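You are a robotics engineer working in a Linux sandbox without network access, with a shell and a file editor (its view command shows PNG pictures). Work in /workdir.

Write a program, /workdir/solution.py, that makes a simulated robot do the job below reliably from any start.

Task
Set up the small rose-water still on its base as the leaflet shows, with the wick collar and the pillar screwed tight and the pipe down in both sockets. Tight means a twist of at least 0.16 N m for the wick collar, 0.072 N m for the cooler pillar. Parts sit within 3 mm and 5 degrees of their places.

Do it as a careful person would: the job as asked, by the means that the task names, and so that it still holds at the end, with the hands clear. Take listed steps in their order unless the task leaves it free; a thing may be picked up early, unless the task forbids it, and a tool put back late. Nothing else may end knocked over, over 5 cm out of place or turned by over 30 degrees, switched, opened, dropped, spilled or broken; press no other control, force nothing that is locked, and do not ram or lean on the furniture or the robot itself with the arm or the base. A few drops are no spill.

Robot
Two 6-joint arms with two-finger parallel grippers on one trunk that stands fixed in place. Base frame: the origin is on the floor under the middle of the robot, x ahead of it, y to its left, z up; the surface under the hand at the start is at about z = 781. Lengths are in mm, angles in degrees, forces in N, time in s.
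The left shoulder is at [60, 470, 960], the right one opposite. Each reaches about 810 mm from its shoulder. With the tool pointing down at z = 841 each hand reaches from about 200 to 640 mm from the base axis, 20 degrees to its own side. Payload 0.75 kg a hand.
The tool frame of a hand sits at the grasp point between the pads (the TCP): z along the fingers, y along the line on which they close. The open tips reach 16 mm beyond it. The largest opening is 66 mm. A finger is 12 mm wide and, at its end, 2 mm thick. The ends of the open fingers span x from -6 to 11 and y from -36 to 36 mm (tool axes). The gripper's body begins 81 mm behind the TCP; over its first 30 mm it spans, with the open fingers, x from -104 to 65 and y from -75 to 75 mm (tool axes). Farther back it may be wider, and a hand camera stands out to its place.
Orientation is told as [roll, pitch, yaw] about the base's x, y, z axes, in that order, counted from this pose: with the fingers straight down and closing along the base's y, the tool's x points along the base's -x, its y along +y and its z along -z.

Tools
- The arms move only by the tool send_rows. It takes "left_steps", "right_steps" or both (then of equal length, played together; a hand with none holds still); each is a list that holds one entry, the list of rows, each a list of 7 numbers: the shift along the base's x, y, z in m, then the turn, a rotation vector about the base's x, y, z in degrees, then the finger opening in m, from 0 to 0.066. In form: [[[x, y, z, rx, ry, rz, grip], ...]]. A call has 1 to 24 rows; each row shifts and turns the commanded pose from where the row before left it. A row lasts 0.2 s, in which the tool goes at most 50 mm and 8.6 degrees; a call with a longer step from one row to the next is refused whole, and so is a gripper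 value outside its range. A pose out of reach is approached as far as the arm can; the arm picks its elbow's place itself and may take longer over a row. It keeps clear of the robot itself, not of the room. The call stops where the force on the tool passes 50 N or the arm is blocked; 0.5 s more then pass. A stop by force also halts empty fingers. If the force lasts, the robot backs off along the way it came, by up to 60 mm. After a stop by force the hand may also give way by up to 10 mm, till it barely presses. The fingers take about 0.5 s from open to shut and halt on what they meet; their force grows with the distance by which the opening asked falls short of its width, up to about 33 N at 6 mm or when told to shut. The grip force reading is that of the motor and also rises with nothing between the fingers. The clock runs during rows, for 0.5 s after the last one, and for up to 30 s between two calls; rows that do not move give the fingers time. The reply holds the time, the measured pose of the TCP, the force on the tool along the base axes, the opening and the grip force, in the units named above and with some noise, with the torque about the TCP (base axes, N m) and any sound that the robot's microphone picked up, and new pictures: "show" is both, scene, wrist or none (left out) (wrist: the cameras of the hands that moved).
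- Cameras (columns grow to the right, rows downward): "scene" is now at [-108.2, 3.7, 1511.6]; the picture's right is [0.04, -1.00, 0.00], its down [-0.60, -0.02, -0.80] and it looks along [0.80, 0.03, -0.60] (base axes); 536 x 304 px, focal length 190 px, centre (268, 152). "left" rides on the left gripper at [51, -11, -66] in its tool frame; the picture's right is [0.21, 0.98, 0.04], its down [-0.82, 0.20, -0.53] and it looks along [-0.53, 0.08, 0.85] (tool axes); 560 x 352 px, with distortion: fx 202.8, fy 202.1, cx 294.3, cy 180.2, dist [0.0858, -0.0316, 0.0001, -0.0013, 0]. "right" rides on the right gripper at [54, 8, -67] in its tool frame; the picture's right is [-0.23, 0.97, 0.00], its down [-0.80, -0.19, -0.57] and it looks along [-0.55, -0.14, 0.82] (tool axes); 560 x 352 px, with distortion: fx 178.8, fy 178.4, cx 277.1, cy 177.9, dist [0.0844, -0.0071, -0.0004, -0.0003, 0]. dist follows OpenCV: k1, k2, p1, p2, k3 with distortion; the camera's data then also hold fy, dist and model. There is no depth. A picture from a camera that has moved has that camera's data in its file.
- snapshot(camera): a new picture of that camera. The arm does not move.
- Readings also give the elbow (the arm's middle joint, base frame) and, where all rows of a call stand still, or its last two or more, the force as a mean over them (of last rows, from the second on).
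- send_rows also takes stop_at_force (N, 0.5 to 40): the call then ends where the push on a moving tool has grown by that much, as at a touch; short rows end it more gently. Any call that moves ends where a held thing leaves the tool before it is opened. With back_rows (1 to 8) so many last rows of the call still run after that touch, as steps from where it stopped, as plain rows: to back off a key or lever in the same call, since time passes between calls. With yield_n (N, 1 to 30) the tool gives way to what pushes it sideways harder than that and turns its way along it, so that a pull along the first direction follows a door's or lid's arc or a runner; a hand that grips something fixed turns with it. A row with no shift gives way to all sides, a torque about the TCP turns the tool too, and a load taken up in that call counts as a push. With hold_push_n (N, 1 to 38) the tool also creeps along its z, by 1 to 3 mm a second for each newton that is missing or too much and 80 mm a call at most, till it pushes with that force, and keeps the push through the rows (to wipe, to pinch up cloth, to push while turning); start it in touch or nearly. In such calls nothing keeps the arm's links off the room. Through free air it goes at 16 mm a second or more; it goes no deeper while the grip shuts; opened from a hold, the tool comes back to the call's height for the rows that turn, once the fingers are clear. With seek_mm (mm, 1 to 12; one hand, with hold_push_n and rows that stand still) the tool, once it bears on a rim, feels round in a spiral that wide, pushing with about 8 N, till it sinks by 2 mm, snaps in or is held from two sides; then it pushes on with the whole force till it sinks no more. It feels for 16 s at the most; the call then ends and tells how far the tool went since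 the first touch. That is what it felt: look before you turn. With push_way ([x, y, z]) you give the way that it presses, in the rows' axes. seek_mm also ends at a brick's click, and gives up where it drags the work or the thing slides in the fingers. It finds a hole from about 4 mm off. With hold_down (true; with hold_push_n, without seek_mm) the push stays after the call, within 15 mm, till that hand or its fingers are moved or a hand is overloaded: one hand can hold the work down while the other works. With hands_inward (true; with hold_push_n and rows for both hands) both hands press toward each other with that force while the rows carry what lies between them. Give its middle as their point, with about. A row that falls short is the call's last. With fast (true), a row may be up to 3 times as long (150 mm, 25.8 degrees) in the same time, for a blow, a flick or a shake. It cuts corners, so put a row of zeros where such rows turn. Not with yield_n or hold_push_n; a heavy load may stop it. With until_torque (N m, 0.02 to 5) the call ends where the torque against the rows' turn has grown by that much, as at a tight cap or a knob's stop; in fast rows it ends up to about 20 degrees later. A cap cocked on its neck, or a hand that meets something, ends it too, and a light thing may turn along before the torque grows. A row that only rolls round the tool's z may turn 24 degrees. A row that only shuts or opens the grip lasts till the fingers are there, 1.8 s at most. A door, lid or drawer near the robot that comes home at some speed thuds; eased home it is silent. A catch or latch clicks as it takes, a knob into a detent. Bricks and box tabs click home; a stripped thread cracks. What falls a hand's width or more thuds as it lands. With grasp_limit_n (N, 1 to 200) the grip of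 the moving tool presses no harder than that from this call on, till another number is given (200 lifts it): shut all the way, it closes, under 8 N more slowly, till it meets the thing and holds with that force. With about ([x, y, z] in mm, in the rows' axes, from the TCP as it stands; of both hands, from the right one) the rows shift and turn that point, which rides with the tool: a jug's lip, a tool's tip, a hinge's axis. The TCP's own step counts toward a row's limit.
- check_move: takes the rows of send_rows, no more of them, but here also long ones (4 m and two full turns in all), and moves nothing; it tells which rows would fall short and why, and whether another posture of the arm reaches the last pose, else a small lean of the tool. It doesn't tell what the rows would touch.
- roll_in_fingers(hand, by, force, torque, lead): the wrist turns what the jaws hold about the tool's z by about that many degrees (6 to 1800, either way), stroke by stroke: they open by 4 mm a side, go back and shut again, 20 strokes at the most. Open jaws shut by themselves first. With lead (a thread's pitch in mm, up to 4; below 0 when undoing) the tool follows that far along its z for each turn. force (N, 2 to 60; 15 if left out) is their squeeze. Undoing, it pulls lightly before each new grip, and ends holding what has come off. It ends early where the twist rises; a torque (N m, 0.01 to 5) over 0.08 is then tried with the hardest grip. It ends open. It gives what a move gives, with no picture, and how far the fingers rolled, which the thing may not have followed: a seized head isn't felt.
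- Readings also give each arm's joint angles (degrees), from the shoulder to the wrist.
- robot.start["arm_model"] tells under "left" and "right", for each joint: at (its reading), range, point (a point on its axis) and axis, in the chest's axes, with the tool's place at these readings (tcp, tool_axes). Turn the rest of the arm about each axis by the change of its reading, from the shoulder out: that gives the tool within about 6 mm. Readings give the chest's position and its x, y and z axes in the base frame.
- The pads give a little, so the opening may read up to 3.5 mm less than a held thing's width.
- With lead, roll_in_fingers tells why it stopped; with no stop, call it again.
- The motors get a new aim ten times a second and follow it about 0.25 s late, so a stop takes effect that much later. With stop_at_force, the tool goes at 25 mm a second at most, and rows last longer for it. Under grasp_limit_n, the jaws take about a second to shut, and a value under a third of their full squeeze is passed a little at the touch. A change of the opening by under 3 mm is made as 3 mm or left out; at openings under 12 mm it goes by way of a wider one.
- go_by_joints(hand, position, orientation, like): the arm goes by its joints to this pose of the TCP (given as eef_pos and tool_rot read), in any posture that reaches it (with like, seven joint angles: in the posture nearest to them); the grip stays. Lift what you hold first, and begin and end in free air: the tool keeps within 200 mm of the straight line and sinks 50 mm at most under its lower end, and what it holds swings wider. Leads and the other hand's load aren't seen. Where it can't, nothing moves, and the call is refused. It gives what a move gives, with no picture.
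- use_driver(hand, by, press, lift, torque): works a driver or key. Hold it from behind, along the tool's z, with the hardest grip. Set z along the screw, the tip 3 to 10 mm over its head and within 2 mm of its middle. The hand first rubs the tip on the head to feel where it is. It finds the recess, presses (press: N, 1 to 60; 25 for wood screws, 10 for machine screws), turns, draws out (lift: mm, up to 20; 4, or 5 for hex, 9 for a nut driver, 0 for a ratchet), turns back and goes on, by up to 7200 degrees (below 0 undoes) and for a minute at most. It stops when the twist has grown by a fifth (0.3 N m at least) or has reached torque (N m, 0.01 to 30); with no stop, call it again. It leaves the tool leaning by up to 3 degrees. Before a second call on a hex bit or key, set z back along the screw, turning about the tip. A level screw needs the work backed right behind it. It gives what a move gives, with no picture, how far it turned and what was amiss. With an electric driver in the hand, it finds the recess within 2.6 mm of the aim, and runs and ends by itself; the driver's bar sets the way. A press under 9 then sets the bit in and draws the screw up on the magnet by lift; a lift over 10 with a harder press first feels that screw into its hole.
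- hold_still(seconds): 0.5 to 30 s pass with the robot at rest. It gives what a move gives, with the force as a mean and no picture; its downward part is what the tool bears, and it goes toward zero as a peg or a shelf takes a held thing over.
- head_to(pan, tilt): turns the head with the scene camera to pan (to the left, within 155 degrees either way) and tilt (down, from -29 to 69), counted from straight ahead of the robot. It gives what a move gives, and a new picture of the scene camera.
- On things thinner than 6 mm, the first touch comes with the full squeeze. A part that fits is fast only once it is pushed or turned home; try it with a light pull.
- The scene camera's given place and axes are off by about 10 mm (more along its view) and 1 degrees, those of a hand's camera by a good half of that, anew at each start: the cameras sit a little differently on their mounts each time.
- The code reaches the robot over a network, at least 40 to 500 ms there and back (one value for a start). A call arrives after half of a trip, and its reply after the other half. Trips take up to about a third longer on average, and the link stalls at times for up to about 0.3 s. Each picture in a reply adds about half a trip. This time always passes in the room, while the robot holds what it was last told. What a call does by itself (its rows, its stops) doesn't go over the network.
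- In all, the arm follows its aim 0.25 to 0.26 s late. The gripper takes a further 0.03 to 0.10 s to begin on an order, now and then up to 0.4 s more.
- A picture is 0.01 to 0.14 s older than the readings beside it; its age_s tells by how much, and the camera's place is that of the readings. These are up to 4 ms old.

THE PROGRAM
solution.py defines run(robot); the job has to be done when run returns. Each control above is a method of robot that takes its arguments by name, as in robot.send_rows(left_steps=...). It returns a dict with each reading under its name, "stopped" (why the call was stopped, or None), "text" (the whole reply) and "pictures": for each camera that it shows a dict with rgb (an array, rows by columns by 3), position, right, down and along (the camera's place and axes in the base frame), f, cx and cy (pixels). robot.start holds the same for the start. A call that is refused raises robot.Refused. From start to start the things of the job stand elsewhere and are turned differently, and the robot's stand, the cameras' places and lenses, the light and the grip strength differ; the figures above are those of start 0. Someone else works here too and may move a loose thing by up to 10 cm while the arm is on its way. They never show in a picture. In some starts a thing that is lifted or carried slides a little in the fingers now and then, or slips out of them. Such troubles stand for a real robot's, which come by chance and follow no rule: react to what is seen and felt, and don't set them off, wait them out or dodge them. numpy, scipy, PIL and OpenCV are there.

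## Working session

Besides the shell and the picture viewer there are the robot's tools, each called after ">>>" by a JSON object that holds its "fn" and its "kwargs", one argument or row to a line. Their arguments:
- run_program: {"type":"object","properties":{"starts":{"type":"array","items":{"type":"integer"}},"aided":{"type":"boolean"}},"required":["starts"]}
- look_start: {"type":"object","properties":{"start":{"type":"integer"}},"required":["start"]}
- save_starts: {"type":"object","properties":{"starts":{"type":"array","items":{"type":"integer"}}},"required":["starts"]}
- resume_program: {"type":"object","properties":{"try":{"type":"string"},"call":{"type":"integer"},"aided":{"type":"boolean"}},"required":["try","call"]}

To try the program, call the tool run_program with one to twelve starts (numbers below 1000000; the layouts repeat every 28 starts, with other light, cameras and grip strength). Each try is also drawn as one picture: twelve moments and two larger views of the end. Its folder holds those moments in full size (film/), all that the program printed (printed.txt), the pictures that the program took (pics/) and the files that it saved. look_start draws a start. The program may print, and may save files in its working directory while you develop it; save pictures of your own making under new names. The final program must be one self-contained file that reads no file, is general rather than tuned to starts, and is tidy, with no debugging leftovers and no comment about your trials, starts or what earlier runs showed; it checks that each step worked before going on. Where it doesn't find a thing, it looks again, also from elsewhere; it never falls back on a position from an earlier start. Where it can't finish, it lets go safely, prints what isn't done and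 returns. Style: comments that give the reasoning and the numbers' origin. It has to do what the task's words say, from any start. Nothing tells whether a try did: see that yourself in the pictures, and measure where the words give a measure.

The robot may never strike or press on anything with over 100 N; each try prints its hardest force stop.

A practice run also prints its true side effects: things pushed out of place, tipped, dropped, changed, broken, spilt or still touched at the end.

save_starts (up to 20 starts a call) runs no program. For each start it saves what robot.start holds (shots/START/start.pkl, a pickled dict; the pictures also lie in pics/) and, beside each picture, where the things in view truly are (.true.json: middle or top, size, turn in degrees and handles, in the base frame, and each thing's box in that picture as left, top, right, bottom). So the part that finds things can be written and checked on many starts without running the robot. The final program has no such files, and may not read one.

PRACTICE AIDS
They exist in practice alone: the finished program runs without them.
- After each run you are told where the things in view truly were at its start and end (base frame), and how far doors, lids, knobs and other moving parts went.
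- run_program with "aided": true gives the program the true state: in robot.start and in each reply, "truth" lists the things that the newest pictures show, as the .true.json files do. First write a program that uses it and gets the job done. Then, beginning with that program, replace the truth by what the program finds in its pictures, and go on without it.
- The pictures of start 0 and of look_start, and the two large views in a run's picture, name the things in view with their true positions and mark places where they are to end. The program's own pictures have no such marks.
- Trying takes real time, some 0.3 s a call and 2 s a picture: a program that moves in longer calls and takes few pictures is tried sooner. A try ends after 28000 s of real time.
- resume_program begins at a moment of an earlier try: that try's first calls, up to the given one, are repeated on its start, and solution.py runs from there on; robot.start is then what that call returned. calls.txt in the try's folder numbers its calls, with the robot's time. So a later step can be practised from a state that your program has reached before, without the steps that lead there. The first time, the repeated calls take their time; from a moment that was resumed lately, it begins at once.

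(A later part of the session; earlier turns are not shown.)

```bash
cd /workdir && wc -l src/* && cat src/h_plan.py
```

```text
   159 src/a_kinematics.py
   190 src/b_rig.py
   217 src/c_camera.py
   149 src/d_shapes.py
   233 src/e_fit.py
   306 src/f_scene.py
   130 src/g_room.py
   338 src/h_plan.py
   402 src/i_handling.py
   279 src/j_job.py
  2403 total
# ======================================================================================
# Planning holds
# ======================================================================================

BEARINGS = np.arange(0.0, 360.0, 10.0)
SLACK = 14.0        # how much wider than a part the fingers open round it
HANDOVER = 14.0     # what passing a part to the other hand costs, in the units of strain()
RELAY = 28.0        # and what it costs to stand it on the table for the other hand
MASSES = {"pot": 0.6, "ring": 0.55, "drum": 0.45, "head": 0.4}      # in kg, by how the shoulder sags; the rest is light
BETWEEN = np.array([420.0, 0.0])      # a spot that both hands reach with ease


class Grip:
    """A round section of a part that the pads can take: its width, the height down to which the fingertips
    may go, and how far they pass its axis. The frame's z is the section's axis."""

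    def __init__(self, width, low, beyond, frame=np.eye(4), aside=0.0, tilts=(0, 70), cost=0.0):
        self.width, self.low, self.beyond, self.frame, self.aside, self.cost = width, low, beyond, frame, aside, cost
        self.tilts = np.outer([1, -1], np.arange(tilts[0], tilts[1] + 1, 5.0)).ravel()

    def tools(self, scale):
        """The tool's poses in the part's frame, for each tilt all the bearings."""
        bearing, tilt = (x.ravel() for x in np.meshgrid(BEARINGS, self.tilts))
        lean = np.radians(np.abs(tilt))
        height = scale * self.low + np.maximum(self.beyond * np.cos(lean) + 3.5 * np.sin(lean), 5)    # tips are 7 wide
        return (pose(scale * self.frame[:3, 3], self.frame[:3, :3] @ about(2, bearing))
                @ pose(np.multiply.outer(height, UP) + [0, scale * self.aside, 0], about(1, -tilt) @ TOOL_DOWN)
                @ pose(self.beyond * UP - np.where(tilt[:, None] == 0, PAD * UP, PAD)))


UPSIDE_DOWN = pose(rot=about(0, 180))
GRIPS = {
    "base": [Grip(3.5, BASE_TOP + 2.5, 5, pose([*BURNER_WELL, 0]), side * 52.5, (0, 55)) for side in (-1, 1)],   # its brass rim
    "burner": [Grip(50, 10.5, 9, tilts=(0, 90)), Grip(50, -15, 9, UPSIDE_DOWN, tilts=(55, 90)),
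               Grip(28.6, 28, 8, cost=3)],       # its neck, or later the collar on it
    "collar": [Grip(28.6, 2.5, 8), Grip(28.6, -11, 8, UPSIDE_DOWN)],
    "ring": [Grip(4, low, 10, frame, side * 46.8, (0, 60), cost)
             for side in (-1, 1) for low, frame, cost in ((51, np.eye(4), 0), (57, np.eye(4), 3), (-15, UPSIDE_DOWN, 0))],
    "pot": [Grip(56, 69.5, 10, tilts=(0, 80))],
    "basket": [Grip(11.2, 47, 8), Grip(41.4, -20, 8, UPSIDE_DOWN, tilts=(50, 90), cost=3)],
    "head": [Grip(21.4, 65.5, 10), Grip(45.4, -8.5, 6, UPSIDE_DOWN, cost=5)],
    "pillar": [Grip(16.6, 100, 12, tilts=(0, 90)), Grip(16.6, 60, 12, tilts=(50, 90)),
               Grip(16.6, 70, 4, tilts=(50, 120), cost=8)],
    "bottle": [Grip(40, 24, 11, tilts=(0, 90)), Grip(21, 61, 9, cost=4), Grip(40, -20, 11, UPSIDE_DOWN)],
    "funnel": [Grip(41.4, 28, 9, tilts=(0, 90)), Grip(11.8, -14, 8, UPSIDE_DOWN, tilts=(0, 80)),
               Grip(41.4, -39, 6, UPSIDE_DOWN, tilts=(20, 115), cost=5)]
              + [Grip(1.5, 30, 8, aside=side * 20.2, cost=12) for side in (-1, 1)],       # its wall
    "drum": [Grip(21.4, 73, 9), Grip(56, 40, 12, tilts=(0, 90), cost=2)],
    "pipe": [Grip(17.4, along - 5, beyond, pose([0, 0, PIPE_HEIGHT], about(1, 90)), tilts=(40, 140), cost=cost)
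             for along, beyond, cost in ((3, 10, 0), (-17, 10, 5), (17, 10, 4), (-10, 5, 12), (10, 5, 12))],
}


def strain(q):
    """How awkward a posture is: a stretched elbow, a straight or twisted wrist and joints near their ends count."""
    over = np.maximum(np.stack([52 - q[..., 2], 35 - q[..., 4], q[..., 4] - 105, q[..., 1] - 55,
                                (np.abs(q[..., 3]) - 25) / 4, (np.abs(q[..., 5]) - 60) / 8], -1), 0)
    return np.where(within_limits(q), (over ** 2).sum(-1) / 60, np.inf)


def burden(q, load):
    """What the moment on the shoulder costs. With the masses of the arm itself, it lifts 1.34 kg m but not 1.41."""
    elbow, wrist, tool = forward("right", q * [0, 1, 1, 1, 1, 1])
    levers = (np.stack([elbow, wrist, tool[..., :3, 3]], -2) - shoulder("right"))[..., 0] / 1000
    return (np.maximum(levers @ [0.87, 0.83, 0.44 + MASSES.get(load and load.name, 0.1)] - 1.25, 0) / 0.03) ** 2


def stand_off(tool, distance=55.0, rise=0.5):
    """The tool drawn back and up, along the faces of its pads."""
    return tool @ pose(distance * unit(rise * tool[..., 2, :3] * [1, 0, 1] - UP))


def swung(hold, angles, pitch=0.0):
    """The tool's poses in a part's frame as it screws about the part's axis."""
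    return pose(np.multiply.outer(angles, UP) * pitch / 360, about(2, angles)) @ hold


def tool_costs(room, tools, widths, lift=0.0, rise=0.5):
    """The cost of each pose of a tool that has to open there, draw back, and go straight up by `lift`."""
    q = room.arm.joints_for(np.stack([tools, moved(tools, lift * UP), stand_off(tools, 25, rise), stand_off(tools, rise=rise)]))
    costs = strain(q[:2]).mean(0) + burden(q[0], room.load)
    # The camera sees what is under a thing only from the lower side of a leaning hand.
    costs += np.where(within_limits(q).all(0), 8 * np.maximum(tools[:, 2, 0], 0), np.inf)
    for width in np.unique(widths):
        some = np.nonzero(np.isfinite(costs) & (widths == width))[0]
        if len(some):
            balls = tool_balls(min(width + SLACK, FULL_OPENING))
            body, tips = (room.clearance(q[:, some], part, 15).min(0)
                          for part in (balls[balls[:, 2] < -10], balls[balls[:, 2] >= -10]))
            # Where the hand comes within its own error of something, it may brush that: a last resort.
            brush = np.maximum(np.maximum(3 - body, 1.5 - 3 * tips), 0)
            costs[some] += (15 - body) ** 2 / 12 + np.maximum(5 - tips, 0) + np.where(brush < 4, 20 * brush, np.inf)
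    return costs


class Holds:
    """All ways to hold one thing, as flat arrays: the tool's pose in its frame, the width, a cost.
    If a hand has the thing already, that hold comes first."""

    def __init__(self, thing, holder=None):
        self.thing = thing
        kinds = [(grip.tools(thing.scale), grip.width * thing.scale, grip.cost) for grip in GRIPS[thing.name]]
        if holder:
            kinds.insert(0, (swung(holder.hold, BEARINGS), holder.gap, 0.0))
        skin, costs = cKDTree(thing.scale * thing.shape.skin), []
        for tools, width, cost in kinds:
            # The thing may touch the hand nowhere but at the pads, and the open fingers keep off what juts out of it.
            near, wide = ((skin.query(transform(tools, balls[:, :3]), distance_upper_bound=50)[0] - balls[:, 3]).min(1)
                          for balls in (tool_balls(width + 6), tool_balls(width + SLACK)))
            jutting = wide.reshape(-1, len(BEARINGS)).max(1).repeat(len(BEARINGS)) - wide > 2.5
            costs.append(np.where(near < 0, np.inf, cost + 10 * jutting + 2 * (1 - tools[:, 2, 2] ** 2)))
        if holder:
            costs[0][:] = 0
        self.tools, self.cost = np.vstack([kind[0] for kind in kinds]), np.concatenate(costs)
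        self.widths = np.concatenate([np.full(len(tools), width) for tools, width, _ in kinds])

    def costs_at(self, room, frame, lift, any_bearing=False):
        costs = tool_costs(room, frame @ self.tools, self.widths, lift)
        return np.repeat(costs.reshape(-1, len(BEARINGS)).min(1), len(BEARINGS)) if any_bearing else costs

    def hand_balls(self, index):
        """The hand at these holds, with its fingers both shut and open."""
        widths, kind = np.unique(self.widths[index], return_inverse=True)
        balls = np.array([np.vstack([tool_balls(width), tool_balls(width + SLACK)[len(HAND_BALLS):]]) for width in widths])
        return transform(self.tools[index], balls[kind, :, :3]), balls[0, :, 3]

    def chain(self, take, put):
        """The cheapest sequence of (arm, hold) from taking the thing to putting it, with up to two handovers.
        `take` and `put` give each arm's cost for each hold."""
        best, lowest = [], np.inf
        for count in (1, 2, 3):
            for arm in take:
                arms = [arm, arm.other, arm][:count]
                costs = np.tile(self.cost, (count, 1))
                costs[0] += take[arm]
                costs[-1] += put[arms[-1]] + (count - 1) * HANDOVER
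                if costs.min(1).sum() >= lowest or any(arm.load not in (None, self.thing) for arm in arms):
                    continue
                odds = np.exp((costs.min(1, keepdims=True) - costs) / 8)
                tries = np.array([RANDOM.choice(len(row), 150000, p=row / row.sum()) for row in odds])
                apart = angle_between(self.tools[tries[1:], :3, 2], self.tools[tries[:-1], :3, 2])
                totals = np.take_along_axis(costs, tries, 1).sum(0) + np.maximum(120 - apart, 0).sum(0) / 4
                for some in np.split(np.argsort(totals + RANDOM.uniform(0, 4, len(totals)))[:20000], 100):
                    if totals[some].mean() + 5 > lowest:
                        break
                    for first, second in zip(tries[:, some], tries[1:, some]):
                        gap = ball_gap(self.hand_balls(first), self.hand_balls(second))
                        totals[some] += np.where(gap > 4, np.maximum(12 - gap, 0), np.inf)
                    if totals[some].min() < lowest:
                        best, lowest = list(zip(arms, tries[:, some[totals[some].argmin()]])), totals[some].min()
        return best, lowest


def meeting_place(scene, thing, hands, lean):
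    """A frame in the air for a thing, leaning by `lean` at the most, that suits all (arm, hold, width) of `hands`.
    It is low and well over the table, in case of a slip."""
    count = 20000
    spots = RANDOM.uniform([scene.front, -160, scene.table + 60], [scene.front + 220, 160, scene.table + 350], (count, 3))
    tilts = np.degrees(np.arccos(RANDOM.uniform(np.cos(np.radians(lean)), 1, count)))
    rots = about(2, RANDOM.uniform(0, 360, count)) @ about(1, tilts) @ about(2, RANDOM.uniform(0, 360, count))
    frames = pose(spots, rots) @ pose(-thing.scale * thing.shape.middle)
    costs = (spots[:, 2] - scene.table) / 50 + tilts / 60 + np.maximum(scene.front + 70 - spots[:, 0], 0) / 20
    some = np.argsort(costs + sum(strain(arm.joints_for(frames @ tool)) for arm, tool, _ in hands))[:800]
    frames, costs = frames[some], costs[some]
    for arm, tool, width in hands:
        room = Room(scene, arm, thing, PARKED)
        costs += tool_costs(room, frames @ tool, width, rise=0)
        alive = np.isfinite(costs)
        if not alive.any():
            raise Failure(f"the hands can meet nowhere with the {thing.name}")
        balls = np.vstack([tool_balls(width), load_balls(thing, thing.frame @ tool)])
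        costs[alive] += 40 - room.clearance(arm.joints_for(frames[alive] @ tool), balls, 40)
    dbg("  meet", costs.min().round(1), spots[some][costs.argmin()].round(), tilts[some][costs.argmin()].round())
    return frames[costs.argmin()], costs.min()


def allowed_lean(thing):
    """Vessels with something in them stay about upright."""
    return 35 if thing.name in ("burner", "pot", "basket") and thing.frame[2, 2] > 0.75 else 180


def plan_passage(scene, arms, thing, put):
    """The list of (arm, hold, width) by which a thing gets into a hold for which put(holds, room) gives a low cost."""
    holder = next((arm for arm in arms if arm.load is thing), None)
    holds = Holds(thing, holder)
    rooms = {arm: Room(scene, arm, thing, PARKED) for arm in arms}
    if holder:
        take = {arm: np.full(len(holds.cost), np.inf) for arm in arms}
        take[holder][0] = 0
    else:
        take = {arm: holds.costs_at(rooms[arm], thing.frame, 40) for arm in arms}
    put = {arm: put(holds, rooms[arm]) for arm in arms}
    best, lowest = None, np.inf
    for attempt in range(10):
        links, cost = holds.chain(take, put)
        hands = [(arm, holds.tools[index], holds.widths[index]) for arm, index in links]
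        with suppress(Failure):
            cost += sum(meeting_place(scene, thing, pair, allowed_lean(thing))[1] for pair in zip(hands, hands[1:]))
            if cost < lowest:
                best, lowest = hands, cost
        if len(links) < 2 or lowest < 45 + 20 * attempt:
            break
        # The next attempt is steered toward other tilts.
        for _, index in links:
            holds.cost += 3 * (norm(holds.tools[:, 2, :3] - holds.tools[index, 2, :3]) < 0.25)
    if best is None:
        raise Failure(f"no hand can bring the {thing.name} to its place")
    dbg(thing.name, round(lowest, 1), [(a.hand, round(w), round(angle_between(t[:3, 2], -UP))) for a, t, w in best])
    return best


def best_stroke(costs):
    """For each row of holds the run of bearings that gives the longest clockwise stroke for its strain.
    Returns, by the hold that a stroke starts at, its price and its length."""
    rows, spans = costs.reshape(-1, len(BEARINGS)), np.arange(2, 25)
    worst = np.maximum.accumulate([np.roll(rows, k, 1).ravel() for k in range(spans[-1] + 1)])
    prices = worst[spans] + 150 / spans[:, None]
    return prices.min(0), BEARINGS[spans[prices.argmin(0)]]


def plan_strokes(scene, arms, thing, rise):
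    """The arm, the hold at which its strokes begin, the width there, and the length of a stroke."""
    holds, plans = Holds(thing), []
    for arm in arms:
        room = Room(scene, arm, thing, None if arm.other.load else PARKED)
        costs = np.maximum(*(tool_costs(room, thing.frame @ pose(-sunk * UP) @ holds.tools, holds.widths, rise=rise)
                             for sunk in (0, max(scene.misfit(thing.name)[1], 0))))
        # In the air the part can be turned to the hand, which then only has to roll.
        prices, spans = best_stroke(costs + holds.cost * (1 if rise else 20))
        index = prices.argmin()
        plans.append((prices[index], arm, holds.tools[index], holds.widths[index], spans[index]))
    price, *plan = min(plans, key=lambda plan: plan[0])
    dbg("  strokes", round(price, 1), plan[0].hand, angle_between(plan[1][:3, 2], -UP).round(), plan[1][2, 3].round(), plan[3])
    if not np.isfinite(price):
        raise Failure(f"no hand has room to turn the {thing.name}")
    return plan


def hold_like(arm, width, tilt, leeway=40):
    """Costs for plan_passage() that ask for this arm (or any), a section of about this width, and about this tilt."""
    return lambda holds, room: np.where((arm in (None, room.arm)) & (np.abs(holds.widths - width) < 12),
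                                        (angle_between(holds.tools[:, :3, 2], -UP) - tilt) ** 2 / leeway, np.inf)


def direct_cost(scene, arm, thing, put):
    """What it costs one arm to take a thing with a hold that also serves put()."""
    holds, room = Holds(thing), Room(scene, arm, thing, PARKED)
    return (holds.cost + holds.costs_at(room, thing.frame, 40) + put(holds, room)).min()


def hold_for(frame, lift):
    """Costs for plan_passage() that ask for a hold with which the thing can be let down into this frame."""
    return lambda holds, room: holds.costs_at(room, frame, lift, holds.thing.shape.round)


def resting_places(scene, thing):
    """Frames in which a thing can rest clear of the others, and their costs. Upright and between the arms is best."""
    count = 25000
    stances = np.array([np.eye(3)] * 4 * (thing.name not in HOLE_DEPTHS) + lying_turns(thing.shape))
    kind = RANDOM.integers(len(stances), size=count)
    edges = thing.scale * (thing.shape.edge - thing.shape.middle) @ np.swapaxes(stances, 1, 2)
    radii, heights = norm(edges[..., :2]).max(1)[kind], -edges[..., 2].min(1)[kind]
    spots = RANDOM.normal(BETWEEN, np.outer(RANDOM.uniform(1, 2.2, count), [60, 120]))
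    low, high = (scene.ground(spots, side * (radii + 5)) for side in (-1, 1))
    skins = np.vstack([other.at(other.shape.skin) for other in scene.others(thing) if not other.root.carrier])
    taken = np.vstack([scene.clutter, skins[skins[:, 2] > scene.ground(skins[:, :2], 1)[:, 2] + 3]])
    free = (low[:, 2] == high[:, 2]) & (cKDTree(taken[:, :2]).query(spots)[0] > radii + 12) & (spots[:, 0] > scene.front + 20)
    costs = 40 * (stances[kind, 2, 2] < 0.99) + norm(spots - BETWEEN) / 5
    frames = pose(high + np.outer(heights, UP), about(2, RANDOM.uniform(0, 360, count)) @ stances[kind])
    return frames[free][:4000] @ pose(-thing.scale * thing.shape.middle), costs[free][:4000]


def vantage(scene, arm, tool, mouth):
    """A pose near that of `tool` from which the camera sees the mouth of a seat past the fingers and their load."""
    shifts = RANDOM.uniform([-100, -100, 0], [100, 100, 70], (200, 3)) * np.linspace(0, 1, 200)[:, None] ** 0.5
    tools, load = moved(tool, shifts), arm.load
    rim = transform(mouth, about(2, BEARINGS[::3]) @ [25, 0, 0])
    # Fingers and load keep their places in the picture, so the last picture tells what they would hide.
    points = transform(arm.view.tool @ inverse(tools), rim).reshape(-1, 3)
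    triangles = transform(arm.view.tool @ load.local, load.scale * load.shape.triangles)
    seen = (arm.view.sees(points) & ~hidden(arm.view.eye, points, triangles)).reshape(len(tools), -1).mean(1)
    q = arm.joints_for(tools)
    costs = strain(q) + burden(q, load) + norm(shifts) / 10 - 40 * seen
    alive = np.isfinite(costs)
    if alive.any():
        costs[alive] -= 4 * Room(scene, arm).clearance(q[alive], hand_and_load(arm))
    dbg("   vantage", shifts[costs.argmin()].round(), seen[0].round(1), seen[costs.argmin()].round(1))
    return tools[costs.argmin()]


def lookout(scene, arm, points, axis, eyes):
    """A posture from which the camera has a near and clear view of some points, from another side than these eyes."""
    count, middle = 25000, points.mean(0)
    # Heights show best from the side; the rim of a seat hides least from above.
    bearings, slopes, rolls, distances, squints = RANDOM.uniform([0, 25, 0, 110, -15], [360, 95, 360, 330, 30], (count, 5)).T
    cameras = (pose(middle, about(2, bearings) @ about(1, 180 + slopes) @ about(2, rolls))
               @ pose(-np.outer(distances, UP), about(0, -squints)))
    q, ways = arm.joints_for(cameras @ inverse(arm.view.frame) @ arm.view.tool), cameras[:, :3, 3] - middle
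    seen = arm.view.sees(transform(arm.view.frame @ inverse(cameras), points))
    apart = np.min([angle_between(ways, eye - middle) for eye in eyes], 0)
    costs = (distances / 10 + np.maximum(70 - apart, 0) / 2.5 + np.abs(angle_between(ways, axis) - 62) / 4
             - 40 * seen.mean(1) + strain(q) / 4)
    room, order = Room(scene, arm), np.argsort(costs)[:np.isfinite(costs).sum()]
    batches = (batch[room.clearance(q[batch], tool_balls(arm.opening), 40) > 35] for batch in np.array_split(order, 12))
    some = list(islice(chain.from_iterable(batches), 250))
    if not some:
        raise Failure(f"the {arm.hand} hand has no place to look from")
    triangles = np.vstack([other.at(other.shape.triangles) for other in scene.others(None) if other.carrier]
                          + [np.zeros((0, 3, 3))])
    other_arm = arm_balls(arm.other, arm.other.q, tool_balls(arm.other.gap))

    def screened(eye):
        lines = np.linspace(eye, points, 40, axis=1), np.zeros(40)
        return np.mean(hidden(eye, points, triangles) | (ball_gap(lines, other_arm) < 4))

    return q[min(some, key=lambda k: costs[k] + 40 * screened(cameras[k, :3, 3]))]


def far_reach(base, frames):
    """By how much the stud and the burner's well lie too far from the shoulders on their sides, with the base in these
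    frames. At 700 mm a hand can turn the pillar by 80 degrees a stroke, at 760 mm hardly at all."""
    stud, well = (transform(frames, base.scale * np.array([[*spot, 0]]))[..., 0, :2] for spot in (STUD, BURNER_WELL))
    near_stud, near_well = (shoulder(hand)[:2] for hand in HANDS[::1 if base.frame[1, 0] > 0 else -1])
    return np.maximum(norm(stud - near_stud) - 700, norm(well - near_well) - 670)


def nearer_place(scene):
    """A frame for the base that is easier to reach. It stays well within the 50 mm and 30 degrees that are allowed."""
    base, count = scene.things["base"], 1500
    shifts = about(2, RANDOM.uniform(0, 360, count))[..., 0] * np.linspace(0, 1, count)[:, None] ** 0.5 * 32
    yaws = RANDOM.uniform(-14, 14, count) * (np.arange(count) > 0)
    frames = moved(base.frame, shifts) @ pose(rot=about(2, yaws))
    rim = np.clip(about(2, np.arange(0, 360, 3)) @ [200, 0, 0], [*-BASE_HALF, 10], [*BASE_HALF, 10])
    rims = transform(frames, base.scale * rim)
    skins = cKDTree(np.vstack([scene.clutter] + [other.at(other.shape.skin[::5]) for other in scene.others(base)]))
    gaps = np.min([skins.query(rims, distance_upper_bound=40)[0] - 25] + [board.distance(rims) for board in scene.boards], 0)
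    costs = np.maximum(far_reach(base, frames), 0) + norm(shifts) / 8 + np.abs(yaws) / 3
    return frames[np.where(gaps.min(1) >= min(gaps[0].min(), 6), costs, np.inf).argmin()]
```

```bash
cd /workdir && cat src/i_handling.py
```

```text
# ======================================================================================
# Handling the parts
# ======================================================================================

class Handler:
    def __init__(self, rig, scene):
        self.rig, self.scene, self.arms = rig, scene, list(rig.arms.values())
        self.doubted = set()       # things that have been missed once

    def travel(self, arm, goal):
        """Go by a free way to a pose of the tool, or to a posture."""
        q = arm.joints_for(goal).clip(*JOINT_RANGE) if goal.ndim == 2 else goal
        if np.abs(q - arm.wanted).max() > 0.1:
            stations, room = Room(self.scene, arm).route(q)
            path = arm.sweep(stations, (0.7 if arm.load else 0.9) * max(room, 0.3))
            arm.trim *= 0.3
            arm.follow(path, PAD / 2 if goal.ndim == 2 else None, rest=1)
            if arm.adrift:
                arm.anchor(arm.aim)

    def park(self, arm):
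        """Take an arm out of the other's way. A load is swung aside about the shoulder, so that it keeps its tilt."""
        if not arm.load:
            self.travel(arm, PARKED)
        elif arm.q[0] > 15:
            q = arm.joints_for(moved(arm.tool, np.linspace(0, 240, 13)[:, None] * (UP + 0.5 * inward(arm, arm.tool))))
            q[:, 0] = 10
            self.travel(arm, q[np.argmax(within_limits(q) * Room(self.scene, arm).clearance(q, hand_and_load(arm), 35))])

    def check(self, thing, view):
        """See a thing where this hand's camera has it, and make sure that it is still there."""
        before = thing.frame
        held = any(thing.goes_with(arm) for arm in self.arms)
        lean = 2.5 if held or before[2, 2] < 0.99 else 0.2
        yaw = 0 if thing.shape.round else 1.5
        spread = np.array([2, 2, 1.5, lean, lean, yaw])
        share, length = match(thing, [view], spread, spread * [5, 5, 3, 4, 4, 3], self.scene.others(thing),
                              axes=before[:3, :3])
        dbg("   check", thing.name, round(share, 2), round(length), difference(thing.frame, before).round(1))
        if share < (0.6 if held else 0.9) * SURE:
            thing.frame = before
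            if length > 60:
                raise Failure(f"the {thing.name} is not where it was")

    def check_others(self, thing, views):
        """A neighbour that has been moved may now be in the way. One that is just hard to see raises only one alarm."""
        for other in set(self.scene.others(thing)) - self.doubted:
            if norm(other.middle - thing.middle) < 250 and not self.scene.covered(other) and self.scene.gone(other, views):
                self.doubted.add(other)
                raise Failure(f"the {other.name} seems to have moved")

    def check_load(self, arm, view):
        """See how the load sits in the fingers. It can slide along the pads, and pivot between them."""
        thing, before = arm.load, arm.load.local
        for reach in ([5, 1, 6, 3, 12, 3], [10, 2, 15, 8, 50, 8]):
            share, length = match(thing, [view], [1.0, 0.4, 1.0, 1, 2.5, 1], reach, self.scene.others(thing), arm.pinch,
                                  arm.tool[:3, :3])
            dbg("   inhand", thing.name, round(share, 2), round(length), difference(thing.local, before).round(1))
            if share > SURE:
                break
            thing.local = before

    def reach(self, arm, thing, hold, width, rise):
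        """Put the open fingers round a thing."""
        arm.opening = min(width + SLACK + 6, FULL_OPENING)
        self.travel(arm, stand_off(thing.frame @ hold, rise=rise))
        view = self.rig.snapshot(arm.hand)
        # What rides on the other hand's load is seen with that as one piece.
        piece = thing.root if thing.goes_with(arm.other) else thing
        if piece is not thing.root:
            self.check(thing.root, view)
        self.check(piece, view)
        if rise:
            self.check_others(thing, [view])
        arm.opening = min(width + SLACK, FULL_OPENING)
        arm.glide(stand_off(thing.frame @ hold, 28, rise))
        self.check(piece, self.rig.snapshot(arm.hand))
        for distance in (16, 8, 3, 0, 0, 0):
            arm.glide(stand_off(thing.frame @ hold, distance, rise), 4)
            miss = norm(difference(arm.tool, thing.frame @ hold)[:3])
            if arm.reading("contact_force")[2] > 12 and arm.tool[2, 3] > (thing.frame @ hold)[2, 3] + 1:
                # A fingertip has come down on something. That will do if the thing is between the pads.
                dbg("FAIL touch", miss)
                arm.glide(moved(arm.tool, UP), focus=None)
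                if miss > 8:
                    raise Failure(f"something is in the way at the {thing.name}")
                break
            if miss < 1.5:
                break
        dbg("   approach", difference(arm.tool, thing.frame @ hold).round(1), arm.reading("contact_force"))

    def shut(self, arm, thing, width, squeeze=200):
        arm.grip(0, grasp_limit_n=float(min(squeeze, 200)))
        dbg("   grip", arm.gap, round(width, 1), arm.reading("grip_force"))
        if not 0.6 * width - 1 < arm.gap < width + 4:
            raise Failure(f"the fingers have missed the {thing.name}")

    def grasp(self, arm, thing, hold, width, rise=0.5):
        self.reach(arm, thing, hold, width, rise)
        self.shut(arm, thing, width)
        thing.ride_on(arm)
        thing.local[1, 3] -= (thing.local @ hold)[1, 3]       # the pads centre it
        arm.load, arm.load_width = thing, arm.gap

    def lift(self, arm, height):
        """If the shoulder stalls under the load, that is drawn nearer, on the side where there is room."""
        start = arm.tool
        arm.glide(moved(start, height * UP), 5, focus=None)
        for _ in range(2):
            if arm.tool[2, 3] < start[2, 3] + height / 3 and burden(arm.q, arm.load):
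                tools = moved(start, 15 * UP + 50 * about(2, [0, -25, 25, -45, 45]) @ inward(arm, start))
                room = Room(self.scene, arm).clearance(arm.joints_for(tools), hand_and_load(arm), 8)
                dbg("FAIL stall")
                start = moved(tools[room.argmax()], -15 * UP)
                arm.glide(moved(start, height * UP), 4, focus=None)
                self.rig.play({arm: [arm.aim]}, rest=10)       # near its limit it rises by only a degree a second

    def release(self, arm, rise=0.5):
        if arm.load:
            arm.glide(arm.tool, focus=None)        # a strained arm would spring as it lets go
            if arm.load.carrier is arm:
                arm.load.ride_on(None)
        arm.load = None
        arm.grip(max(arm.opening, arm.gap + SLACK * (arm.opening == 0)))
        arm.glide(stand_off(arm.tool, rise=rise), 6, focus=None)

    def fetch(self, thing, put):
        """Get the thing into a hand, in a hold for which put(holds, room) gives a low cost."""
        hands = plan_passage(self.scene, self.arms, thing, put)
        arm, hold, width = hands[0]
        self.park(arm.other)
        if not arm.load:
            self.grasp(arm, thing, hold, width)
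            self.lift(arm, 40 + SEATS[thing.name].depth / 2 * (self.scene.misfit(thing.name)[0] < 10))
            self.check_load(arm, self.rig.snapshot(arm.hand))
        for arm, hold, width in hands[1:]:
            giver = arm.other
            frame, _ = meeting_place(self.scene, thing, [(giver, giver.hold, giver.gap), (arm, hold, width)],
                                     allowed_lean(thing))
            self.carry(giver, frame)
            self.grasp(arm, thing, hold, width, rise=0)
            self.release(giver, rise=0)
            self.park(giver)
            self.check_load(arm, self.rig.snapshot(arm.hand))
        return arm

    def carry(self, arm, frame):
        self.travel(arm, frame @ arm.hold)
        self.check_load(arm, self.rig.snapshot(arm.hand))

    def sight_seat(self, arm):
        """One picture shows both the load and its seat, so the arm's own errors drop out."""
        view = self.rig.snapshot(arm.hand)
        self.check_load(arm, view)
        self.check(self.scene.things[SEATS[arm.load.name].parent].root, view)
        for bearer in self.scene.bearers(arm.load):
            if bearer is not bearer.root:
                before = bearer.frame  # dbg
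                fit(bearer, [view], [1, 1, 0.3, 0, 0, 0, 0], self.scene.others(bearer))
                dbg("   bearer", bearer.name, difference(bearer.frame, before).round(1))

    def add_view(self, arm, views, stack):
        """Pictures are lined up by the stack of parts that they all show, so the arm's own errors drop out."""
        latest, before = self.rig.snapshot(arm.hand), stack.frame
        self.check(stack, latest)
        for view in views:
            view.frame = stack.frame @ inverse(before) @ view.frame
        views.append(copy(latest))

    def side_views(self, arm, points):
        """A hand sees little of its own load and of what lies under it. The other hand looks from two sides."""
        views = []
        for _ in range(2):
            self.travel(arm.other, lookout(self.scene, arm.other, points, UP, [view.eye for view in views or [arm.view]]))
            self.add_view(arm.other, views, self.scene.things["base"])
        self.park(arm.other)
        return views

    def sight_pipe(self, arm):
        """See which of the pipe's legs is the long one, and whether it has rolled about its sleeve.
        Returns by how many degrees it lies otherwise than was thought."""
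        scene, pipe, before = self.scene, arm.load, arm.load.frame
        sleeve = pose(pipe.scale * PIPE_HEIGHT * UP)
        rolled = before @ sleeve @ pose(rot=about(0, np.arange(0, 360, 2))) @ inverse(sleeve)
        tips = transform(rolled[[0, 0, 10, -10, 25, -25, 45, -45]], pipe.scale * SEATS["pipe"].tips * [1, 1, 0])
        views, trials = self.side_views(arm, tips.reshape(-1, 3)), []
        for frames in (rolled[:1], rolled, rolled @ pose(rot=about(2, 180))):
            pipe.frame = likeliest(pipe, frames, views, 64, 1)[0]
            share, length = match(pipe, views, [3, 3, 3, 4, 2, 2], [8, 5, 8, 15, 8, 4], scene.others(pipe),
                                  PIPE_HEIGHT * UP, before[:3, :3])
            trials.append((merit(share, length) + 25 * (not trials), share, pipe.frame))
        dbg("   trials", [round(t[0]) for t in trials])
        _, share, pipe.frame = max(trials, key=lambda trial: trial[0])
        scene.turn_pipe("pipe tip", views)
        dbg("   sight", round(share, 2), difference(inverse(before) @ pipe.frame @ sleeve, sleeve).round(1))
        if share < SURE:
            pipe.frame = before
            raise Failure("it is not clear how the pipe lies in the fingers")
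        pipe.frame = moved(pipe.frame, (before - pipe.frame)[:3] @ sleeve[:, 3])      # the hand knows where the sleeve is
        return norm(difference(pipe.frame, before)[3:])

    def spot(self, arm):
        """Measure the gap between a load and its seat with the other hand's camera."""
        scene, thing, base = self.scene, arm.load, self.scene.things["base"]
        hold, tips = arm.hold, SEATS[thing.name].tips
        gaps = thing.at((tips[:, None] + about(2, BEARINGS[::4]) @ [9, 0, -8]).reshape(-1, 3))
        views = self.side_views(arm, gaps)
        before, was = thing.frame, scene.misfit(thing.name)  # dbg
        spread = np.array([2.5, 2.5, 2.5, 1, 1, 0 if thing.shape.round else 3])
        share, length = match(thing, views, spread, 2.5 * spread, scene.others(thing))
        dbg("   whole", round(share, 2), round(length))
        if share < SURE and length > 150:
            thing.frame = arm.tool @ inverse(hold)
            raise Failure(f"it is not clear how the {thing.name} lies in the fingers")
        for view in views:
            view.focus = thing.at(tips - 8 * UP)
        for piece in (thing, *scene.bearers(thing)):
            b = piece.frame  # dbg
            fit(piece, views, [1, 1, 1, 0, 0, 0, 0], scene.others(piece), tolerance=2)
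            dbg("   near", piece.name, np.round(fit(piece, views, [0] * 7, scene.others(piece)), 2), difference(piece.frame, b).round(1))
        # The hand knows where it grips its load; the two arms only disagree about where that is in the room.
        shift = (arm.tool - thing.frame @ hold)[:3, 3]
        thing.frame, base.frame = moved(thing.frame, shift), moved(base.frame, shift)
        dbg("   spot", [round(norm(v.eye - gaps.mean(0))) for v in views], angle_between(*(v.eye - gaps.mean(0) for v in views)).round(), "turn", difference(thing.frame, before)[3:].round(1), "shift", shift.round(1), "off", difference(inverse(scene.seat(thing.name)) @ thing.frame @ pose(thing.scale * thing.shape.middle), pose(thing.scale * thing.shape.middle)).round(1))
        truth(self, arm)  # dbg

    def pivoted(self, arm):
        """A load that is caught far from the pads turns between them at 3 N, which is not felt. Returns the angle."""
        thing, before = arm.load, arm.load.local
        fit(thing, [self.rig.snapshot(arm.hand)], [0.2, 0.1, 0.2, 0.3, 4, 0, 0], self.scene.others(thing), arm.pinch,
            arm.tool[:3, :3], tolerance=5)
        angle = norm(difference(thing.local, before)[3:])
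        dbg("   pivot", difference(thing.local, before).round(1))
        if angle < 1.2:       # within the fit's own scatter
            thing.local, angle = before, 0.0
        return angle

    def lower(self, arm, seat, depth, axis, floor=0.5):
        """Line the load up just above the mouth of its seat and let it down, as far as `floor` at the most.
        Returns how high it stays. seat() gives the seat's frame, which may be in the other hand and give way."""
        thing, lead, aside = arm.load, self.scene.scale * SEATS[arm.load.name].lead, np.zeros(3)

        def go_to(height):
            arm.glide(moved(seat(), aside + height * axis) @ arm.hold, 2.5, focus=thing.local[:3] @ [*lead, 1])

        def off():
            """How the load lies beside the seat's axis, and how high along it."""
            shift = (thing.frame - seat())[:3] @ [*lead, 1] - aside
            return shift - shift @ axis * axis, shift @ axis

        for height in (8, 5, 3.5, 2.5, 2, 2, 1.5, 1.5):
            go_to(min(depth + height, off()[1]))
            dbg("   above", height, np.round([norm(off()[0]), off()[1] - depth], 1), angle_between(thing.frame[:3, 2], seat()[:3, 2]).round(1), arm.reading("contact_force"))
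            if off()[1] < depth + 3.5 and norm(off()[0]) < 0.7:
                break
        truth(self, arm)  # dbg
        # The trim adds up what each step falls short, so a hindered load is pressed by some 4 N more each time.
        trim, stalls, turned = arm.trim, 0, 0.0
        for _ in range(60):
            before = off()[1]
            stride = 2.5 if before > depth - 8 else 6 if thing.shape.round else 4
            go_to(before - (1.5 if stalls else np.clip(before / 3, 2, stride)))
            angle = 0.0 if thing.shape.round else self.pivoted(arm)
            beside, height = off()
            turned, entered = turned + angle, height < depth - 4
            stalls, pressed = stalls + 1 if before - height < 0.5 else 0, arm.reading("contact_force")[2] > 9
            # It is levering the hand aside, or itself out of the fingers.
            jammed = (pressed and norm(beside) > 3 or turned > (9 if entered else 3.5)) and height > 4.5
            dbg("   down", np.round([norm(beside), height], 1), arm.reading("contact_force"))
            if angle and entered and not jammed:
                aside, stalls = aside + beside, 0       # by now the load itself tells best where its seat is
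            if before < floor + 2 or height < floor or stalls > (1 if pressed else 5) or jammed:
                break
        arm.trim = trim
        return np.inf if jammed else height

    def insert(self, arm, bearing):
        """Put the load into its seat, turned by `bearing`; a screwed part goes as far as the start of its thread."""
        scene, thing, seat = self.scene, arm.load, SEATS[arm.load.name]
        depth = scene.scale * (seat.depth - seat.thread)

        def above(height, aside=(0, 0)):
            return scene.seat(thing.name) @ pose([*aside, scene.scale * seat.thread + height], about(2, bearing))

        mouth = above(depth) @ pose(scene.scale * seat.lead)
        self.travel(arm, vantage(scene, arm, above(depth + 45) @ arm.hold, mouth))
        self.sight_seat(arm)
        self.travel(arm, above(depth + 35) @ arm.hold)
        for attempt, aside in enumerate(((0, 0), (0, 0), (1.2, 0), (-0.6, 1), (-0.6, -1))):
            for _ in range(3):
                goal = above(depth + 14) @ arm.hold
                arm.glide(goal, 7)
                self.sight_seat(arm)
                if norm(difference(above(depth + 14) @ arm.hold, goal)) < 4:
                    break
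            if (attempt or thing.name in SNUG) and not arm.other.load:
                self.spot(arm)
            height = self.lower(arm, partial(above, 0, aside), depth, above(0)[:3, 2], -7 if seat.thread else 0.5)
            # A thread has to be felt. The drum's weight locks its eye on the pin wherever it is let go, so it is
            # left hanging only to be gripped anew. Any other part that is well in slides the rest of the way.
            if height < (max(4.5, depth - 8) if thing.name != "drum" else 3 if attempt < 2 else depth / 2):
                return
        raise Failure(f"the {thing.name} does not go into its seat")

    def verify(self, arm, thing):
        """See from two sides, or from more if in doubt, that a part stands in its seat. Returns its height over that."""
        scene, seat, views = self.scene, SEATS[thing.name], []
        parent, home = scene.things[seat.parent], pose(np.clip(scene.misfit(thing.name)[1], 0, seat.thread) * UP)
        yaw = 0 if thing.shape.round else 2
        spread = [0.5, 0.5, 2, 1, 1, 0] if seat.thread else [1, 1, 1.5, 1.5, 1.5, yaw]
        thing.ride_on(None)
        while len(views) < 4:
            thing.frame = scene.seat(thing.name) @ home
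            if views:
                points = thing.at(RANDOM.choice(thing.shape.skin, 16))
                self.travel(arm, lookout(scene, arm, points, thing.frame[:3, 2], [view.eye for view in views]))
            self.add_view(arm, views, parent.root)
            thing.frame = scene.seat(thing.name) @ home
            if len(views) > 1:
                share, length = match(thing, views, spread, [4, 4, 10, 8, 8, 3 * yaw], scene.others(thing), seat.lead,
                                      thing.frame[:3, :3])
                if thing.name == "basket":
                    share, _ = fit(Thing("basket knob", thing.frame, thing.scale), views, [1, 1, 1, 0, 0, 0, 0],
                                   scene.others(thing))
                beside, above, angle = scene.misfit(thing.name)
                dbg("   verify", thing.name, round(share, 2), round(length), np.round(scene.misfit(thing.name), 1))
                truth(self, None, thing)  # dbg
                # The task allows 3 mm and 5 degrees. A part that is caught on the rim of its seat is off by more.
                if share > PRESENT[thing.name] and length > 60 and beside < 3.5 and -4 < above < 3 + seat.thread and angle < 5.5:
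                    if seat.thread:
                        thing.frame = scene.seat(thing.name) @ pose(np.clip(above, 0, seat.thread) * UP)
                    thing.ride_on(parent)
                    self.check_others(thing, views)
                    return above
        raise Failure(f"the {thing.name} does not sit right")

    def place(self, thing):
        """Bring a part to its seat from wherever it is. Returns the hand, which still holds it."""
        seat, lift = self.scene.seat(thing.name), self.scene.scale * SEATS[thing.name].depth + 45
        bearings = np.arange(0.0, 360, 5) if thing.shape.round else np.zeros(1)
        if (thing.name not in HOLE_DEPTHS and not thing.carrier and norm(thing.middle[:2] - BETWEEN) > 150
                and min(direct_cost(self.scene, arm, thing, hold_for(seat, lift)) for arm in self.arms) > RELAY):
            self.relay(thing)
        for _ in range(4):       # if the part has turned in the fingers, it may have to change hands again
            arm = self.fetch(thing, hold_for(seat, lift))
            costs = tool_costs(Room(self.scene, arm), seat @ pose(rot=about(2, bearings)) @ arm.hold, arm.gap, lift)
            if not np.isfinite(costs).any():
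                continue
            if thing.name == "pipe":
                self.carry(arm, moved(seat, lift * UP))
                if self.sight_pipe(arm) > 12:
                    continue
            self.insert(arm, bearings[costs.argmin()])
            return arm
        raise Failure(f"the {thing.name} cannot be brought over its seat")

    def twist(self, arm, thing, angle, shift=(0, 0, 0)):
        """Turn the hand clockwise about a part, following its thread down, and shift it on the way.
        Returns the torque against the turn at its end."""
        frame = thing.frame
        start = inverse(frame) @ true_tool(arm.hand, arm.errors, arm.wanted)
        shares = np.linspace(0, 1, int(angle / 8) + 2)[1:]
        arm.trace(moved(frame @ swung(start, -angle * shares, SEATS[thing.name].pitch), np.outer(shares, shift)))
        lever = (arm.tool[:3, 3] - frame[:3, 3]) / 1000
        return (arm.reading("ft_torque") + np.cross(lever, arm.reading("contact_force"))) @ frame[:3, 2]

    def swing_back(self, arm, thing, hold, width, first, last):
        """Open the fingers and bring them round a part from one angle to another."""
        arm.grip(width + SLACK)
        arm.trace(thing.frame @ swung(hold, np.linspace(first, last, int(abs(last - first) / 8) + 2)))
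        if thing.root.name == "base":       # it slides easily
            fit(thing.root, [self.rig.snapshot(arm.hand)], [2, 2, 0, 0, 0, 1.5, 0], self.scene.others(thing.root))
        goal = thing.frame @ swung(hold, last)
        for _ in range(4):
            arm.glide(goal)
            if norm(difference(arm.tool, goal)[:3]) < 1.5:
                break

    def relay(self, thing):
        """Stand a part where both hands reach it, if there is such a spot."""
        if resting_places(self.scene, thing)[1].min(initial=np.inf) < 40:
            self.set_down(thing)

    def set_down(self, thing):
        """Put a part on a free spot, if possible upright and where both hands reach it."""
        frames, costs = resting_places(self.scene, thing)
        if not len(frames):
            raise Failure(f"there is no free spot for the {thing.name}")

        def costs_for(arm):
            return costs + tool_costs(Room(self.scene, arm, None, PARKED), frames @ arm.hold, arm.gap, 45)

        arm = thing.carrier
        if arm not in self.arms or not arm.other.load and costs_for(arm).min() > costs.min() + 50:
            arm = self.fetch(thing, hold_for(frames[costs.argmin()], 45))
        costs = costs_for(arm)
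        if not np.isfinite(costs).any():
            raise Failure(f"there is no room to set the {thing.name} down")
        self.park(arm.other)
        self.carry(arm, moved(frames[costs.argmin()], 45 * UP))
        self.lower(arm, lambda: frames[costs.argmin()], 10, UP)
        self.release(arm)
```

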